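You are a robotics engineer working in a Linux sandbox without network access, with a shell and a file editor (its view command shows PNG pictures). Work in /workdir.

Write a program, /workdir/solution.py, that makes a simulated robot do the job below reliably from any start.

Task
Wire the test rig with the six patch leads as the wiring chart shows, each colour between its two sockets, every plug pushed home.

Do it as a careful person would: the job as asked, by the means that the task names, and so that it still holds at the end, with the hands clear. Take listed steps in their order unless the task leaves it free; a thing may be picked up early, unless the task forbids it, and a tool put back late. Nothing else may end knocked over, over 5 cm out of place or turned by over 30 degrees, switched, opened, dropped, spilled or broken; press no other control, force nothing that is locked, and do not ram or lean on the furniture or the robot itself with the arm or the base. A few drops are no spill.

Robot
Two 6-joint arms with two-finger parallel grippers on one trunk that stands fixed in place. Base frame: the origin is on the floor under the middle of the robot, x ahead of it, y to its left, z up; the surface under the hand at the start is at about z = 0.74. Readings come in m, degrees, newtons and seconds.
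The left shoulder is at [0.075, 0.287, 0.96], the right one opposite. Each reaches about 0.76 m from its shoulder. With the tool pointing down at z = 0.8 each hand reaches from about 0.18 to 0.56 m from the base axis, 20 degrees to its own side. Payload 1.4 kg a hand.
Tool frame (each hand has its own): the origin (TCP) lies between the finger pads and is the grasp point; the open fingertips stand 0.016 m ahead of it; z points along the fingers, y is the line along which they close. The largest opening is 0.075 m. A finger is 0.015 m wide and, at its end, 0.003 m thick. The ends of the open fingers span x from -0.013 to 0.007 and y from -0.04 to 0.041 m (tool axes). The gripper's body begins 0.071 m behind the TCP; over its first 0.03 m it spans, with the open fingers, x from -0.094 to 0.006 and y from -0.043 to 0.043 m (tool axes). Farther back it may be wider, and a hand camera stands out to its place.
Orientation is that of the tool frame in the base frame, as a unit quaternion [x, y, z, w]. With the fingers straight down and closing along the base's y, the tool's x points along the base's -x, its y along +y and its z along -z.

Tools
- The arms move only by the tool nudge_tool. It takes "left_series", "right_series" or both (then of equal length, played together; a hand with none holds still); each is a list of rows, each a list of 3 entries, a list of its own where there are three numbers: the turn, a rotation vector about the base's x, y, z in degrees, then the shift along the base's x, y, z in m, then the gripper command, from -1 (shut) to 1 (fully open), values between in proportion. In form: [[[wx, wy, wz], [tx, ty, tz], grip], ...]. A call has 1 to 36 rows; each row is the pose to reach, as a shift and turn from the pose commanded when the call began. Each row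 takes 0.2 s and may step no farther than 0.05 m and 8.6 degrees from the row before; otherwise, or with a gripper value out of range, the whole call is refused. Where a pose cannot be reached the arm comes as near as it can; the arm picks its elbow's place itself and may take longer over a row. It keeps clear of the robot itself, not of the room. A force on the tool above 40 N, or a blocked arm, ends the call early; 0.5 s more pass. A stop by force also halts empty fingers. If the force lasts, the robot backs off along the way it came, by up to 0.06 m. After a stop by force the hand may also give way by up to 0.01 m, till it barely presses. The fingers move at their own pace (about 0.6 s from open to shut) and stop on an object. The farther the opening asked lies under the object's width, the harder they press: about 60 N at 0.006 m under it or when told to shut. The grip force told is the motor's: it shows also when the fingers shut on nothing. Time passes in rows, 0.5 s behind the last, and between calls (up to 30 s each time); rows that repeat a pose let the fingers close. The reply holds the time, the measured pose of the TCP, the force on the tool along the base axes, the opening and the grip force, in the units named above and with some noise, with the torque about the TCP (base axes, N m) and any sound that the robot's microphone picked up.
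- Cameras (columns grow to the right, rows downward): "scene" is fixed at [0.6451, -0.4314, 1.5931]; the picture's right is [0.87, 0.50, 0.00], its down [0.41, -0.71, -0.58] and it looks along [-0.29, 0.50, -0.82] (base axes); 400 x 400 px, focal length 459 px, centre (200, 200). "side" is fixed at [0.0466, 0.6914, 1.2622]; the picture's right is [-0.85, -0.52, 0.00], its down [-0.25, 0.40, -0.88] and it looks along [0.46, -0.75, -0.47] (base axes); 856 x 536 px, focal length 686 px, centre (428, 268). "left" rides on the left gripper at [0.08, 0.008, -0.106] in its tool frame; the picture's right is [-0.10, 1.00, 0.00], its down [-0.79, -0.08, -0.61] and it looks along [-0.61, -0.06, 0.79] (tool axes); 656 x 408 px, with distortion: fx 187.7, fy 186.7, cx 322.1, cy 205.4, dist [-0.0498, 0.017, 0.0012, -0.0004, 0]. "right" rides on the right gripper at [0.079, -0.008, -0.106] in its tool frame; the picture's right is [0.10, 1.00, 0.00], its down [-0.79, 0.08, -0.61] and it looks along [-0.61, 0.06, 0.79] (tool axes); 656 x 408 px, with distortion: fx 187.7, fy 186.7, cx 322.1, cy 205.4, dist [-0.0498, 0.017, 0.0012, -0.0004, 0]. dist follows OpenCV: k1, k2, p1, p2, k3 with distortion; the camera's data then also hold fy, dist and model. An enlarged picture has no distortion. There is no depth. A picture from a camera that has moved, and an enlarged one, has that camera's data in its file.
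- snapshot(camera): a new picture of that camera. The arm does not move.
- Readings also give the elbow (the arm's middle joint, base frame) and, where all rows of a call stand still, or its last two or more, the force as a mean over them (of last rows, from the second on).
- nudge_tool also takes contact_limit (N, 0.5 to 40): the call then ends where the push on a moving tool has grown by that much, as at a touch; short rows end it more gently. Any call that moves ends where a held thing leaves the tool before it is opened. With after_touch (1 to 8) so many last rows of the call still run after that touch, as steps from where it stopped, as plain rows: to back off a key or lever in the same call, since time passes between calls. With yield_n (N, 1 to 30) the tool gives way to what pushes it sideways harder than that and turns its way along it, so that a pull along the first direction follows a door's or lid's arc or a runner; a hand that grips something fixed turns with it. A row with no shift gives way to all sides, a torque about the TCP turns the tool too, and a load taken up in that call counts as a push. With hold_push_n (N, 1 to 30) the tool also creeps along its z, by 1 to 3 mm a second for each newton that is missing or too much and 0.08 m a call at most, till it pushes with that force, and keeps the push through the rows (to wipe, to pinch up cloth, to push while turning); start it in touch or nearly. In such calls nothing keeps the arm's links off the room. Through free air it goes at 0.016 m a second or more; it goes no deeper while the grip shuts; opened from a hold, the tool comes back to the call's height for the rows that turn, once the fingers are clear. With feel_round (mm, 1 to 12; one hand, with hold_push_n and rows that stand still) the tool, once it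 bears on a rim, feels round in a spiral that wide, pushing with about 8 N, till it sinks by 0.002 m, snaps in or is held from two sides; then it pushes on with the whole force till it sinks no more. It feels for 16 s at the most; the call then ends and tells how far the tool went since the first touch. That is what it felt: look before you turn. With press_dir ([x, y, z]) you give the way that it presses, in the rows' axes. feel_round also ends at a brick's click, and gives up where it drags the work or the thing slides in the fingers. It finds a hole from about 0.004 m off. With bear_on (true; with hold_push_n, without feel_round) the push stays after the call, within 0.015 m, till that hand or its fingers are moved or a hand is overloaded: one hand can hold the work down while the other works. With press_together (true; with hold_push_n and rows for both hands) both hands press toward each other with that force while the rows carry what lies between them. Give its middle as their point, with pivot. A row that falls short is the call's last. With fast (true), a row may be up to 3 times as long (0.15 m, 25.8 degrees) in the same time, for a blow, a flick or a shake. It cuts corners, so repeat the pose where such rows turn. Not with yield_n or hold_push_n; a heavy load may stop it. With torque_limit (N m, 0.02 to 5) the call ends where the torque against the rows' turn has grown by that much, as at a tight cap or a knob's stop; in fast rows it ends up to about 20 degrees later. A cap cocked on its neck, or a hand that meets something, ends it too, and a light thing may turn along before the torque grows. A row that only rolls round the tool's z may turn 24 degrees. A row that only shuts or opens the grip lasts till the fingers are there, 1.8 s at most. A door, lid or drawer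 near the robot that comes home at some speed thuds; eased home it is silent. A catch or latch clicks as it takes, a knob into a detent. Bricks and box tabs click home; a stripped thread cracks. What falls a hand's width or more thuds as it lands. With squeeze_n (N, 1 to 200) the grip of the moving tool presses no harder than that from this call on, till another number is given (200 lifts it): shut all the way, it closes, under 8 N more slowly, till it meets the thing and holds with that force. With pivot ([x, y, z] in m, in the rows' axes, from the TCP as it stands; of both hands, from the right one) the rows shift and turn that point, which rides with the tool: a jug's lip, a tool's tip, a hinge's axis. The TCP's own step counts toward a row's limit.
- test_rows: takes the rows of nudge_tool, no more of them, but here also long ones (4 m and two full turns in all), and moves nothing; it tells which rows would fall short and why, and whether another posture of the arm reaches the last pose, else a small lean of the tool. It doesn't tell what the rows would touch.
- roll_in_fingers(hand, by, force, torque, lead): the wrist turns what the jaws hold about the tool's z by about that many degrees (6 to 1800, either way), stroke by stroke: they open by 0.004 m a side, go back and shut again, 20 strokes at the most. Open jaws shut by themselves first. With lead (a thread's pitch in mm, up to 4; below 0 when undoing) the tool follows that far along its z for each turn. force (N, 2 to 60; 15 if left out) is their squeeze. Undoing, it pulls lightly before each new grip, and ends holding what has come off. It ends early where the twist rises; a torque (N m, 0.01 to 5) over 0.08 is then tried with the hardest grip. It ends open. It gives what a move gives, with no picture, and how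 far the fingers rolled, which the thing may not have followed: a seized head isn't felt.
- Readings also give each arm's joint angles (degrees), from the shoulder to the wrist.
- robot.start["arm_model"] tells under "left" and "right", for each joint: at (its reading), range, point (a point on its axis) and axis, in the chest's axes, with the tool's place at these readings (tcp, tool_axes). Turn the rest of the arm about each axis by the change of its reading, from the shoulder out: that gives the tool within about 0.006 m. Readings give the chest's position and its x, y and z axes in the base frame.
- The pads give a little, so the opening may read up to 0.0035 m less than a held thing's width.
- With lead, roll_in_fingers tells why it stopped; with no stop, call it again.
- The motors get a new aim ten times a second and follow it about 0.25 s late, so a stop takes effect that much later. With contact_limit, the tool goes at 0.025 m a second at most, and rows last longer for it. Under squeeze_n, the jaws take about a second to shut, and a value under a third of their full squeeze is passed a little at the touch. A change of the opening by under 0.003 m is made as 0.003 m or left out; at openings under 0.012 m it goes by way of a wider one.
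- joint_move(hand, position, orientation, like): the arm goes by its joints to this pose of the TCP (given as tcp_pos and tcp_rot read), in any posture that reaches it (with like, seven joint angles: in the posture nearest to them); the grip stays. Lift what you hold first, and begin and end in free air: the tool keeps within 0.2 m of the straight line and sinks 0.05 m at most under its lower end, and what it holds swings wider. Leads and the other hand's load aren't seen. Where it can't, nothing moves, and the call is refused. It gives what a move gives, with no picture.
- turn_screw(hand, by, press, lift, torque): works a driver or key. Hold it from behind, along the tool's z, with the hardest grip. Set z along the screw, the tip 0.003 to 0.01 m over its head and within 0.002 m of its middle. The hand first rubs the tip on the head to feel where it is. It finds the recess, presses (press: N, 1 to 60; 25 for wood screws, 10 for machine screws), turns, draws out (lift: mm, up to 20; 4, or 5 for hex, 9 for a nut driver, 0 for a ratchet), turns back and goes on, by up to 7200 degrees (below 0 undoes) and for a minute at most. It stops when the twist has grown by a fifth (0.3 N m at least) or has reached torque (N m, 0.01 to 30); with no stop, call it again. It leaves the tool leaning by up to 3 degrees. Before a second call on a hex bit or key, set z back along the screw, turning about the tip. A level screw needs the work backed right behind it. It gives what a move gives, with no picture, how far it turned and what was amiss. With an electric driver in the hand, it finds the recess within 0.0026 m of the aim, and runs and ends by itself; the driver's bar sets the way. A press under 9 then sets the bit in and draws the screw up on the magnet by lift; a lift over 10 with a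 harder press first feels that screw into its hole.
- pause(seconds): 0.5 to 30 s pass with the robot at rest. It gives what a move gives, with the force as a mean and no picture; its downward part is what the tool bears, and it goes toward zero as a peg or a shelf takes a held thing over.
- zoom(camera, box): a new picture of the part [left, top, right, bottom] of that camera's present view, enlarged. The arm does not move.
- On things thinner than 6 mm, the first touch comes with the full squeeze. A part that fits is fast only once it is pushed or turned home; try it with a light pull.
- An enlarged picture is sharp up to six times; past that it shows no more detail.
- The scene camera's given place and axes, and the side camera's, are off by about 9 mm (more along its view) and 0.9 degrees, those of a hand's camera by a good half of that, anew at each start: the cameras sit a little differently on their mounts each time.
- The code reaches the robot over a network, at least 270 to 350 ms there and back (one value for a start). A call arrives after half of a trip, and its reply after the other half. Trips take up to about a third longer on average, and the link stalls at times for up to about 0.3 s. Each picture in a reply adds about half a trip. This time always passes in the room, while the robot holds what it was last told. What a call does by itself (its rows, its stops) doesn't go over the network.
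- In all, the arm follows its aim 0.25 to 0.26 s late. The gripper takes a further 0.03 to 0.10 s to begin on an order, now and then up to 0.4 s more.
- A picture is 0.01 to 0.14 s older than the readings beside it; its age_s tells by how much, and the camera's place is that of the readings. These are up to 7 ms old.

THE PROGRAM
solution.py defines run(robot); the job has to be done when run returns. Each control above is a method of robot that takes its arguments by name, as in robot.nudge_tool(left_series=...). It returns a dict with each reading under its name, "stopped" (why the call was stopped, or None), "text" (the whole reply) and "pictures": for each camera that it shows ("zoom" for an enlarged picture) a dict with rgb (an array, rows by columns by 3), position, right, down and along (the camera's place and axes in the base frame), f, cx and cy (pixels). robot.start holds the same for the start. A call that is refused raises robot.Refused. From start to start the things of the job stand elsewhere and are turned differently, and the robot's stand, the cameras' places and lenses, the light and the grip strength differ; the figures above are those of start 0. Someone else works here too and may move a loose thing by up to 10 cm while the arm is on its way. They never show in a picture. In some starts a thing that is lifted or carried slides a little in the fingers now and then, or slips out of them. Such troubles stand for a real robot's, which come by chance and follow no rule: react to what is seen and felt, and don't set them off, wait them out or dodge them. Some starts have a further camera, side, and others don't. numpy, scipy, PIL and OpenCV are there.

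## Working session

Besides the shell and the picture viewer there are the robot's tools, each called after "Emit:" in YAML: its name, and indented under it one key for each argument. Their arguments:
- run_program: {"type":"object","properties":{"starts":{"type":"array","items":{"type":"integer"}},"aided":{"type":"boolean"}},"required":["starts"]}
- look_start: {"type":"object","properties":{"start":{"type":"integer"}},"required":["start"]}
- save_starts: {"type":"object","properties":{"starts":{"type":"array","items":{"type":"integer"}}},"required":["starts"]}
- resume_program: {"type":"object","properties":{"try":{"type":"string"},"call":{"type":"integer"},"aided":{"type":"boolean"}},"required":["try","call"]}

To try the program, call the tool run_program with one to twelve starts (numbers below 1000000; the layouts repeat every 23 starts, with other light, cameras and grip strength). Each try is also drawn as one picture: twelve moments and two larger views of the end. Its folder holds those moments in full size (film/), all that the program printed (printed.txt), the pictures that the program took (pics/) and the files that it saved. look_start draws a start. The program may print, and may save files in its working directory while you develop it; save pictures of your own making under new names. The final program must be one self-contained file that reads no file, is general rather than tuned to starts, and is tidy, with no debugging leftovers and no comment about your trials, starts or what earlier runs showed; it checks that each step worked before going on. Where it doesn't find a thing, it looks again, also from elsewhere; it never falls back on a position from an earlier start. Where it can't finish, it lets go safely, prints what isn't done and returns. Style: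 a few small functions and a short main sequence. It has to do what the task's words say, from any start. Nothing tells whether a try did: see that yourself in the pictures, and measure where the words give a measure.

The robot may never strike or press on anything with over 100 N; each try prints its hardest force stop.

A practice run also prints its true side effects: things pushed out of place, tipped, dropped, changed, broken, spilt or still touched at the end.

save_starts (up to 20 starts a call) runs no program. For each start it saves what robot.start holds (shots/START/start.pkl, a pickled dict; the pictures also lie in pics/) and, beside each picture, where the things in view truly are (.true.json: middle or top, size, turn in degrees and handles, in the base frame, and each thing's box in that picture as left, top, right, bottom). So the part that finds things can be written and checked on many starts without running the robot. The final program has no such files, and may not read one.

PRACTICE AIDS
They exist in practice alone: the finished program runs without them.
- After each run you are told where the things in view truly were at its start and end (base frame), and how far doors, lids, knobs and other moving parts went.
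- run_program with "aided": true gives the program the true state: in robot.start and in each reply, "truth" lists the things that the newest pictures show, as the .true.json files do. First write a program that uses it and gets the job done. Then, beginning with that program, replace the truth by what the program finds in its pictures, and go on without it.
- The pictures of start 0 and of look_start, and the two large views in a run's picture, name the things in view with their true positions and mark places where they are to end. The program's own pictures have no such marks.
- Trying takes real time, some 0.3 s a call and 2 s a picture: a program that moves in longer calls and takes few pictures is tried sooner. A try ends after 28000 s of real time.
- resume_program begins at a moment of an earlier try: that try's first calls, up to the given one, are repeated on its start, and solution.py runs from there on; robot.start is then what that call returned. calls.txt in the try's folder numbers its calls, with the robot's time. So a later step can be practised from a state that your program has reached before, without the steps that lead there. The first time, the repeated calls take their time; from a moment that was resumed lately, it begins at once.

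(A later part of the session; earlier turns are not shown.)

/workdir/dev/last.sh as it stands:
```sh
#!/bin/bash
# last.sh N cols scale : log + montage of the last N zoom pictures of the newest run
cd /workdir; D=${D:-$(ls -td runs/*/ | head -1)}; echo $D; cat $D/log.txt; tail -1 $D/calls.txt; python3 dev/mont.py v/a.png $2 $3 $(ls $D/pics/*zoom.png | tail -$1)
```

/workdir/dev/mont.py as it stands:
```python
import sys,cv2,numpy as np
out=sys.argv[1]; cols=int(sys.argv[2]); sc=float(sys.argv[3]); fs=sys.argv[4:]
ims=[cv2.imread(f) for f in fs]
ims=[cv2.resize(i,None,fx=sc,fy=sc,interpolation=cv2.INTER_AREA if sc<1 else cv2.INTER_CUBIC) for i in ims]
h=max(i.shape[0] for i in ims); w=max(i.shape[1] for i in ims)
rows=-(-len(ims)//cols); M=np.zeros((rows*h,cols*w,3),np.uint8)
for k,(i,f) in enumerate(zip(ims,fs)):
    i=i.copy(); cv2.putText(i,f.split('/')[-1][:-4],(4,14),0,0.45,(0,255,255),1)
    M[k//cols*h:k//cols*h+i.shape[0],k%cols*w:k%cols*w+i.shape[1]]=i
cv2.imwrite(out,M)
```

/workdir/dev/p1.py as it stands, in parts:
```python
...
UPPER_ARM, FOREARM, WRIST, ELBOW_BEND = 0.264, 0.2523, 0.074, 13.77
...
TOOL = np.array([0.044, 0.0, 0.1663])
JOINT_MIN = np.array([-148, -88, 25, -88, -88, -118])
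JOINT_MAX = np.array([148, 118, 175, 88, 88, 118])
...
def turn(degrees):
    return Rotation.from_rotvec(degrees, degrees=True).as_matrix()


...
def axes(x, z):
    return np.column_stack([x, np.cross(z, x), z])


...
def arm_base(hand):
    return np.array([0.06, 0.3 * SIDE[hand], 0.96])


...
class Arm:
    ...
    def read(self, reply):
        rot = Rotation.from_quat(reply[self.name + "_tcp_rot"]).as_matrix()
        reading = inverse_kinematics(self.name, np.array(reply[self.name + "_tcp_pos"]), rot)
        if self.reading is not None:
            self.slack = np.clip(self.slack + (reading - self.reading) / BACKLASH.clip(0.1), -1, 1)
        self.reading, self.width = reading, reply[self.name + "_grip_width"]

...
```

Emit:
resume_program:
  try: "010_start0"
  call: 37

```text
start 0: the program ran to its end; ended at 140 s after 42 calls; force stops 0; side effects: none; picture: runs/013_start0/film.png
truly, at the start (base frame, m): red patch lead middle [0.254, -0.335, 0.742]; red plug middle [0.354, -0.288, 0.746], turned 124.0 degrees; red plug middle [0.335, -0.259, 0.746], turned 124.0 degrees; orange patch lead middle [0.279, 0.238, 0.742]; orange plug middle [0.39, 0.243, 0.746], turned 101.0 degrees; orange plug middle [0.383, 0.276, 0.746], turned 101.0 degrees; black patch lead middle [0.371, -0.047, 0.744]; black plug middle [0.353, 0.063, 0.746], turned -157.0 degrees; black plug middle [0.322, 0.049, 0.746], turned -157.0 degrees; yellow patch lead middle [0.298, -0.048, 0.742]; yellow plug middle [0.319, -0.157, 0.746], turned 20.0 degrees; yellow plug middle [0.351, -0.145, 0.746], turned 20.0 degrees; white patch lead middle [0.397, 0.208, 0.742]; white plug middle [0.501, 0.18, 0.746], turned 78.0 degrees; white plug middle [0.508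, 0.214, 0.746], turned 78.0 degrees; blue patch lead middle [0.347, -0.213, 0.742]
truly, at the end (base frame, m): red patch lead middle [0.254, -0.335, 0.742]; red plug middle [0.354, -0.288, 0.746], turned 124.0 degrees; red plug middle [0.335, -0.259, 0.746], turned 124.0 degrees; orange patch lead middle [0.279, 0.238, 0.742]; orange plug middle [0.39, 0.243, 0.746], turned 101.0 degrees; orange plug middle [0.383, 0.276, 0.746], turned 101.0 degrees; black patch lead middle [0.371, -0.047, 0.744]; black plug middle [0.353, 0.063, 0.746], turned -157.0 degrees; black plug middle [0.322, 0.049, 0.746], turned -157.0 degrees; yellow patch lead middle [0.374, -0.08, 0.756]; yellow plug middle [0.29, -0.14, 0.746], turned 93.0 degrees; yellow plug middle [0.359, -0.185, 0.746], turned 154.0 degrees; white patch lead middle [0.397, 0.208, 0.742]; white plug middle [0.501, 0.18, 0.746], turned 78.0 degrees; white plug middle [0.508, 0.214, 0.746], turned 78.0 degrees; blue patch lead middle [0.347, -0.213, 0.742]
```

```bash
cd /workdir && dev/last.sh 15 4 0.6
```

```text
runs/013_start0/
found [([0.3163, -0.1656, 0.7463], [0.34, -0.94, -0.0], np.float64(1.0)), ([0.3487, -0.1542, 0.7463], [0.34, -0.94, -0.0], np.float64(1.0))]
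[0.3079, -0.1421, 0.7576] 92.6 right [0.3068, -0.1438, 0.7584] F [-1.4, -2.3, 1.3] T [0.02, -0.05, -0.05] w 0.0218 0.0 cmd-q [-0.12, 0.46, -0.43, -0.84, 0.48, -0.4]  
shut 94.1 right [0.3072, -0.1433, 0.7586] F [-1.8, -1.5, 0.9] T [-0.01, 0.01, -0.09] w 0.0105 60.4 cmd-q [-0.14, 0.5, -0.37, -0.83, 0.45, -0.26]  
[0.024, -0.0011, 0.0124] [1.0, 0.0011, 0.0049]
[-45.1582, 51.3501, 143.0691, -106.5076, -29.9905, 111.2094] [-36.3359, 59.5658, 132.2694, -103.7772, -39.0527, 181.347]
 held front [0.02, 0.0002, 0.0121] tau 103.0 uy -0.023 q 0.4062 world tip [0.3399, -0.0764, 0.889] [-0.9519, -0.2831, -0.1174]
[0.3548, -0.0605, 0.8912] 113.9 left [0.4348, -0.0333, 0.8284] F [1.1, -0.6, -3.2] T [-0.05, -0.02, 0.01] w 0.026 0.1 cmd-q [-8.51, 5.08, 10.74, -32.74, -1.37, 17.63]  
 held front [0.0203, 0.0004, 0.0115] tau 103.9 uy -0.017 q 0.4219 world tip [0.3398, -0.0763, 0.8899] [-0.9554, -0.2766, -0.1033]
shut 117.2 left [0.4346, -0.0335, 0.8284] F [1.4, -0.3, -0.3] T [0.02, 0.03, 0.04] w 0.0 45.3 cmd-q [-8.58, 5.06, 10.74, -32.76, -1.15, 17.39]  
 117.2 right [0.3703, -0.0683, 0.9092] F [-2.3, -2.3, -0.8] T [0.05, 0.05, 0.04] w 0.0105 59.9 cmd-q [-0.19, 0.18, -0.06, -0.61, -0.47, 0.31]  
 held front [-0.1033, 0.0, -0.0159] tau -97.6 uy -0.0 q 0.0 world tip [0.3293, -0.0749, 0.8702] [-0.8706, -0.3572, 0.3384]
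 held front [-0.1033, 0.0, -0.0159] tau -97.6 uy -0.0 q 0.0 world tip [0.3869, -0.0872, 0.8248] [-0.8106, -0.4679, -0.352]
 122.6 left [0.4857, -0.0325, 0.867] F [-1.7, 1.3, 3.7] T [0.0, 0.1, -0.01] w 0.0 46.0 cmd-q [1.14, -6.87, 5.79, -14.09, -25.58, 61.92]  ['left hand out of reach, approached as far as the arm can: row 9 (row 9: joint 4 at its end (1 is at the shoulder); short by 0.005 m and 4.0 degrees)']
[0.3759, -0.0694, 0.9854] 129.1 left [0.4851, -0.0305, 0.8832] F [0.5, -0.4, 0.6] T [0.03, 0.06, 0.03] w 0.0 46.2 cmd-q [0.83, -7.29, 6.17, -13.37, -25.83, 62.24]  
 held front [-0.1033, 0.0, -0.0159] tau -97.6 uy -0.0 q 0.0 world tip [0.387, -0.0863, 0.841] [-0.8053, -0.4766, -0.3527]
shut 132.3 right [0.3713, -0.0689, 0.9093] F [-0.7, 0.3, 0.9] T [-0.05, 0.04, 0.02] w 0.0 46.1 cmd-q [-0.0, 0.21, -0.08, -0.44, -0.55, 0.37]  
[0.0054, 0.0, 0.0282] [0.342, 0.0, 0.9397]
 held front [0.0054, -0.0, 0.0282] tau 20.0 uy -0.0 q 0.0 world tip [0.3758, -0.0678, 0.8651] [-0.0026, 0.003, -1.0]
68.87728905677795
79 139.6 s zoom
```

View /workdir/v/a.png

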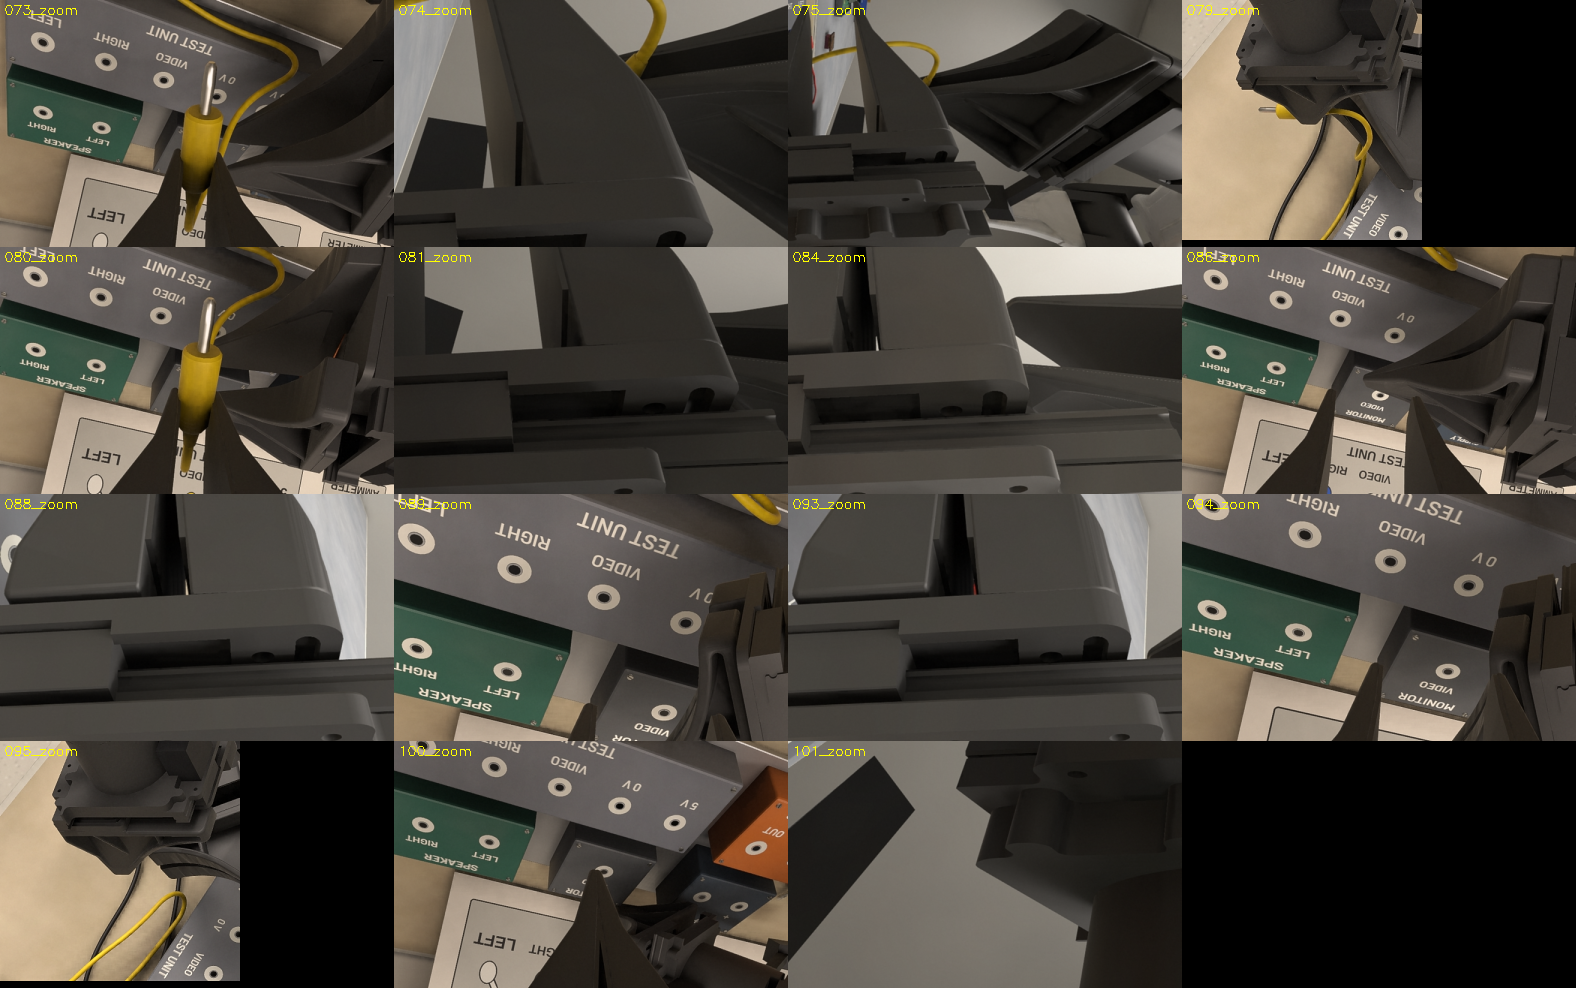

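```bash
cd /workdir && cat > dev/vik.py <<'E'
import numpy as np
from scipy.spatial.transform import Rotation
exec(open('/workdir/dev/p1.py').read())
def vik(hand,P,R):
    w=P-R@TOOL-arm_base(hand); sw=np.arctan2(w[...,1],w[...,0]); o=np.stack([np.cos(sw),np.sin(sw),0*sw],-1); sd=np.cross(Z,o)
    z,x=R[...,2],R[...,0]; dot=lambda a,b:(a*b).sum(-1)
    pitch=np.arctan2(dot(z,o),-z[...,2])-np.pi/2
    u,v=dot(w,o)-0.02-WRIST*np.cos(pitch),w[...,2]-WRIST*np.sin(pitch)
    bend=np.arccos(np.clip((u*u+v*v-UPPER_ARM**2-FOREARM**2)/(2*UPPER_ARM*FOREARM),-1,1))
    rise=np.arctan2(v,u)+np.arctan2(FOREARM*np.sin(bend),UPPER_ARM+FOREARM*np.cos(bend))
    un=np.sin(pitch)[...,None]*o-np.cos(pitch)[...,None]*Z
    roll=np.arctan2(dot(np.cross(un,x),z),dot(un,x))
    return np.degrees(np.stack([sw,np.pi/2-rise,bend,rise-bend-pitch,np.arcsin(dot(z,sd)),roll],-1))+[0,0,ELBOW_BEND,-ELBOW_BEND,0,0]
def vm(q): return np.minimum((q-JOINT_MIN).min(-1),(JOINT_MAX-q).min(-1))
CORN=np.array([[0.005,0,0.016],[-0.094,-0.043,-0.055],[-0.094,0.043,-0.055],[-0.094,-0.043,-0.1],[-0.094,0.043,-0.1],[0.11,0,-0.105],[-0.044,0.05,-0.2],[-0.044,-0.05,-0.2]])
E
cat > dev/t10.py <<'E'
exec(open('/workdir/dev/vik.py').read())
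# plug frame: z = pin direction, origin front. helper: x=-u
Rs=Rotation.random(30000,random_state=1).as_matrix()
def hand_in_plug(tau,phi,front):
    t=np.radians(tau); ul=np.array([np.sin(t),0,np.cos(t)])
    R=turn(phi*Z)@turn(-tau*Y)   # tool axes in plug frame
    return -R@front,R
hp,hR=hand_in_plug(-90,0,np.array([-0.003,0,0.011]))
for name,tau,front,phis in (('B',20,[0.005,0,0.028],(90,270,135,225)),('B0',0,[0.0,0,0.028],(90,270)),('A-60',-60,[-0.022,0,0.022],(90,135,180,225,270)),('A-90',-90,[-0.027,0,0.011],(90,135,180,225,270)),('A+90',90,[0.025,0,0.011],(90,135,180,225,270)),('A110',110,[0.026,0,0.003],(90,135,180,225,270))):
  for phi in phis:
    ip,iR=hand_in_plug(tau,phi,np.array(front))
    out=[]
    for H in ([0.34,-0.15,0.88],[0.34,0,0.88],[0.34,0.1,0.88],[0.42,-0.15,0.92],[0.42,0,0.92],[0.42,0.1,0.92]):
        Pi,Ri=H+Rs@ip,Rs@iR; Ph,Rh=H+Rs@hp,Rs@hR
        qi,qh=vik('right',Pi,Ri),vik('left',Ph,Rh); m=np.minimum(vm(qi),vm(qh))
        low=np.minimum((Pi[:,None,2]+Ri[:,2]@CORN.T).min(1),(Ph[:,None,2]+Rh[:,2]@CORN.T).min(1))
        m=np.where(low>0.83,m,-99); k=m.argmax(); out.append('%3d'%m[k])
        if H==[0.42,0,0.92]: ex='u%s zi%s zh%s qi%s qh%s'%(Rs[k][:,2].round(1),Ri[k][:,2].round(1),Rh[k][:,2].round(1),qi[k].round().astype(int),qh[k].round().astype(int))
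    print(name,phi,' '.join(out),ex)
E
python3 dev/t10.py
```

```text
B 90  20  35  43  25  39  41 u[ 0.6  0.4 -0.6] zi[ 0.9  0.2 -0.5] zh[-0.1 -0.7 -0.6] qi[ 45   5 134 -18 -26  62] qh[-20  39  84  46 -49 -72]
B 270  24  35  33  17  18  19 u[ 1.   0.  -0.2] zi[ 0.9  0.3 -0.4] zh[-0.2 -0.6 -0.8] qi[ 59  18 136 -34 -36 -99] qh[-25  49  57  70 -36 -31]
B 135  17  19  25  24  29  33 u[ 0.8  0.3 -0.4] zi[ 1.   0.  -0.3] zh[ 0.2 -0.9 -0.3] qi[ 54  12 141 -38 -48  78] qh[-19  29 123 -28 -54 -88]
B 225  15  25  27  19  16  15 u[ 0.9 -0.4  0. ] zi[ 0.9 -0.4 -0.3] zh[-0.3 -0.8 -0.5] qi[  65   46   90   49  -72 -100] qh[-21  54  57  69 -59   1]
B0 90  28  38  44  33  43  50 u[ 0.7  0.5 -0.5] zi[ 0.7  0.5 -0.5] zh[-0.  -0.7 -0.7] qi[ 36   5 131 -13  -2  55] qh[-21  33  92  36 -45 -74]
B0 270  21  37  32  10  19  20 u[ 0.9 -0.1 -0.4] zi[ 0.9 -0.1 -0.4] zh[-0.3 -0.8 -0.5] qi[ 63  28 116  -1 -56 -99] qh[-19  55  60  68 -60 -27]
A-60 90  43  45  52  49  57  55 u[0.9 0.4 0.1] zi[ 0.3  0.7 -0.6] zh[ 0.4 -0.7 -0.6] qi[ 27  14 117   4  31  25] qh[-26  17 117   0 -26 -58]
A-60 135  28  35  35  33  40  39 u[ 0.9  0.3 -0. ] zi[ 0.2  0.9 -0.4] zh[ 0.3 -0.9 -0.3] qi[ 21  20 121 -10  48  42] qh[-20  27 129 -43 -48 -73]
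A-60 180 -21 -27 -40  16  15  15 u[ 0.9  0.3 -0.3] zi[ 0.2  1.  -0.1] zh[ 0.3 -0.9 -0.1] qi[ 18  38 129 -68  63 101] qh[ -19   39  131  -71  -51 -102]
A-60 225  -1   5   7  -9   0   0 u[-0.3  0.8 -0.4] zi[ 0.6  0.8 -0.1] zh[-0.4 -0.5 -0.7] qi[  36   30  151  -84   16 -117] qh[ -22   52   56   88  -42 -118]
A-60 270  18  29  32   9  19  20 u[ 0.4  0.6 -0.8] zi[ 0.9 -0.1 -0.3] zh[-0.3 -0.7 -0.7] qi[ 62  30 120 -18 -64 -98] qh[-20  47  70  66 -49 -78]
A-90 90  50  47  53  55  56  59 u[0.9 0.1 0.4] zi[ 0.2  0.7 -0.7] zh[ 0.4 -0.7 -0.6] qi[ 28  18 111  11  32  22] qh[-28  16 114   3 -26 -34]
A-90 135  32  33  33  35  36  36 u[ 0.8 -0.1  0.6] zi[ 0.2  0.9 -0.3] zh[ 0.2 -0.9 -0.4] qi[ 22  24 130 -39  51  34] qh[-21  23 118 -15 -51 -23]
A-90 180   2 -10  -8  12  11  13 u[0.9 0.1 0.4] zi[-0.1  1.   0. ] zh[ 0.1 -1.  -0. ] qi[ 18  46 118 -76  76  68] qh[-17  42 120 -71 -68 -65]
A-90 225   6   6   6   2  -2   1 u[-0.9 -0.2  0.3] zi[-0.2  1.  -0. ] zh[-0.  -0.8 -0.6] qi[  18   39  117  -35   85 -101] qh[-28  19 107  28 -44 120]
A-90 270  18  18  22  18  17  19 u[-0.2 -0.4 -0.9] zi[-0.4  0.9 -0.3] zh[ 0.9  0.3 -0.3] qi[18 51 73 70 70 96] qh[-62  38 106   6  68 101]
A+90 90  29  30  27  18  20  24 u[-0.1  0.5 -0.9] zi[ 0.9 -0.2 -0.2] zh[-0.3 -0.9 -0.4] qi[ 57  18 120 -12 -68  59] qh[-17  47  83  56 -66 -98]
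A+90 135  46  47  45  41  38  33 u[-0.3 -0.8 -0.5] zi[ 0.1  0.5 -0.8] zh[ 0.7  0.2 -0.7] qi[ 35  33  73  49  23 -30] qh[-59  33  93  35  46  72]
A+90 180  49  51  51  46  52  50 u[ 0. -1. -0.] zi[ 0.6  0.  -0.8] zh[ 0.6  0.  -0.8] qi[ 56  32  86  35 -31 -42] qh[-55  30  90  36  33  42]
A+90 225  47  49  47  33  41  40 u[ 0.3 -0.9  0.4] zi[ 0.9  0.1 -0.5] zh[ 0.3 -0.3 -0.9] qi[ 62  29 111  -1 -46 -75] qh[-42  29  80  47  -1  29]
A+90 270  24  32  31  26  20  19 u[0.  0.6 0.8] zi[-0.3  0.7 -0.6] zh[ 0.9  0.2 -0.2] qi[17 47 78 65 52 94] qh[-58  23 122 -15  68 -75]
A110 90  38  39  28  29  28  20 u[-0.2 -0.9 -0.4] zi[-0.2  0.7 -0.7] zh[ 0.9 -0.1 -0.3] qi[ 29  41  64  57  44 -39] qh[-60  27 127 -34  48  90]
A110 135  54  54  53  46  48  44 u[-0.3 -0.9 -0.3] zi[ 0.2  0.6 -0.8] zh[ 0.8 -0.  -0.7] qi[ 37  26  86  35  19 -30] qh[-57  25 106  16  39  70]
A110 180  56  62  55  56  61  57 u[-0.  -1.   0.2] zi[ 0.6  0.1 -0.7] zh[ 0.7 -0.2 -0.7] qi[ 56  27  97  23 -27 -54] qh[-52  19 107  15  24  43]
A110 225  47  53  51  41  47  45 u[ 0.  -0.9  0.5] zi[ 0.8  0.1 -0.6] zh[ 0.2 -0.4 -0.9] qi[ 60  28 106   8 -39 -69] qh[-39  25  88  41 -12  45]
A110 270  27  33  31  26  18  20 u[ 0.1 -0.6  0.8] zi[ 0.8  0.  -0.5] zh[-0.3 -0.8 -0.5] qi[  61   30  116   -5  -47 -100] qh[-24  43  68  65 -58  66]
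```

```bash
cd /workdir && cat > dev/t11.py <<'E'
exec(open('/workdir/dev/vik.py').read())
Rs=Rotation.random(20000,random_state=1).as_matrix()
def vise(tau,front,s):
    t=np.radians(tau); u=np.array([np.sin(t),0,np.cos(t)]); R=axes(-u,s*Y); return np.array(front)-R@[-0.002,0,0.011],R
for tau,front in ((-60,[-0.022,0,0.022]),(-90,[-0.027,0,0.011]),(90,[0.025,0,0.011]),(110,[0.026,0,0.003])):
  for s in (1,-1):
    out=[]
    for H in ([0.32,-0.22,0.88],[0.34,-0.15,0.88],[0.34,0,0.88],[0.34,0.1,0.88],[0.42,-0.15,0.92],[0.42,0,0.92],[0.42,0.1,0.92],[0.42,0,0.97]):
        H=np.array(H); qi=vik('right',H,Rs); m=vm(qi); low=(H[2]+Rs[:,2]@CORN.T).min(1); qs=[]
        for t,f in ((tau,front),((tau+20)/2,[0,0,0.03]),(20,[0.005,0,0.028])):
            hp,hR=vise(t,f,s); Ph,Rh=H+Rs@hp,Rs@hR; qh=vik('left',Ph,Rh); m=np.minimum(m,vm(qh)); qs.append(qh)
            low=np.minimum(low,(Ph[:,None,2]+Rh[:,2]@CORN.T).min(1))
        m=np.where(low>0.80,m,-99); k=m.argmax(); out.append('%3d'%m[k])
        if H[0]==0.34 and H[1]==0: ex='zi%s yi%s qi%s qh%s..%d'%(Rs[k][:,2].round(1),Rs[k][:,1].round(1),qi[k].round().astype(int),qs[0][k].round().astype(int),qs[2][k][5])
    print(tau,s,' '.join(out),ex)
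E
python3 dev/t11.py
```

```text
-60 1 -11   6  26  25  -9  12  15   9 zi[ 0.8 -0.1 -0.5] yi[-0.4 -0.7 -0.5] qi[ 70  31 118   9 -54 -78] qh[-20  46  96  51 -57 -84]..-11
-60 -1   8  18  35  42  24  37  43  37 zi[ 0.9  0.1 -0.5] yi[0.3 0.7 0.6] qi[ 60  11 140 -19 -46  77] qh[-28  39  85  45 -51  10]..-60
-90 1 -11  -7  19  23  -9   6  10   6 zi[ 0.9 -0.2 -0.4] yi[-0.4 -0.7 -0.6] qi[ 71  42 105  25 -68 -61] qh[-20  44  98  55 -53 -98]..2
-90 -1   8  18  35  42  24  38  43  37 zi[ 0.9  0.1 -0.5] yi[0.3 0.7 0.6] qi[ 60  11 140 -19 -46  77] qh[-30  33  90  43 -50  36]..-60
90 1  16  22  31  27  11  12  16  10 zi[ 0.8  0.  -0.6] yi[-0.4 -0.7 -0.6] qi[ 69  26 125   0 -48 -84] qh[-29  40  81  54 -56  40]..-20
90 -1   4   4  12  24   2  15  24  16 zi[ 0.8 -0.1 -0.6] yi[0.5 0.7 0.5] qi[ 61  16 122  17 -51 100] qh[ -20   45   95   63  -54 -105]..-38
110 1  16  22  31  28  11  13  16   9 zi[ 0.8  0.  -0.6] yi[-0.4 -0.7 -0.6] qi[ 69  26 125   0 -48 -84] qh[-30  35  86  52 -56  58]..-20
110 -1   4   4   2  15   2   6  14   6 zi[ 0.8 -0.3 -0.5] yi[0.6 0.7 0.5] qi[ 63  24 110  36 -56 112] qh[ -20   49   92   72  -57 -110]..-24
```

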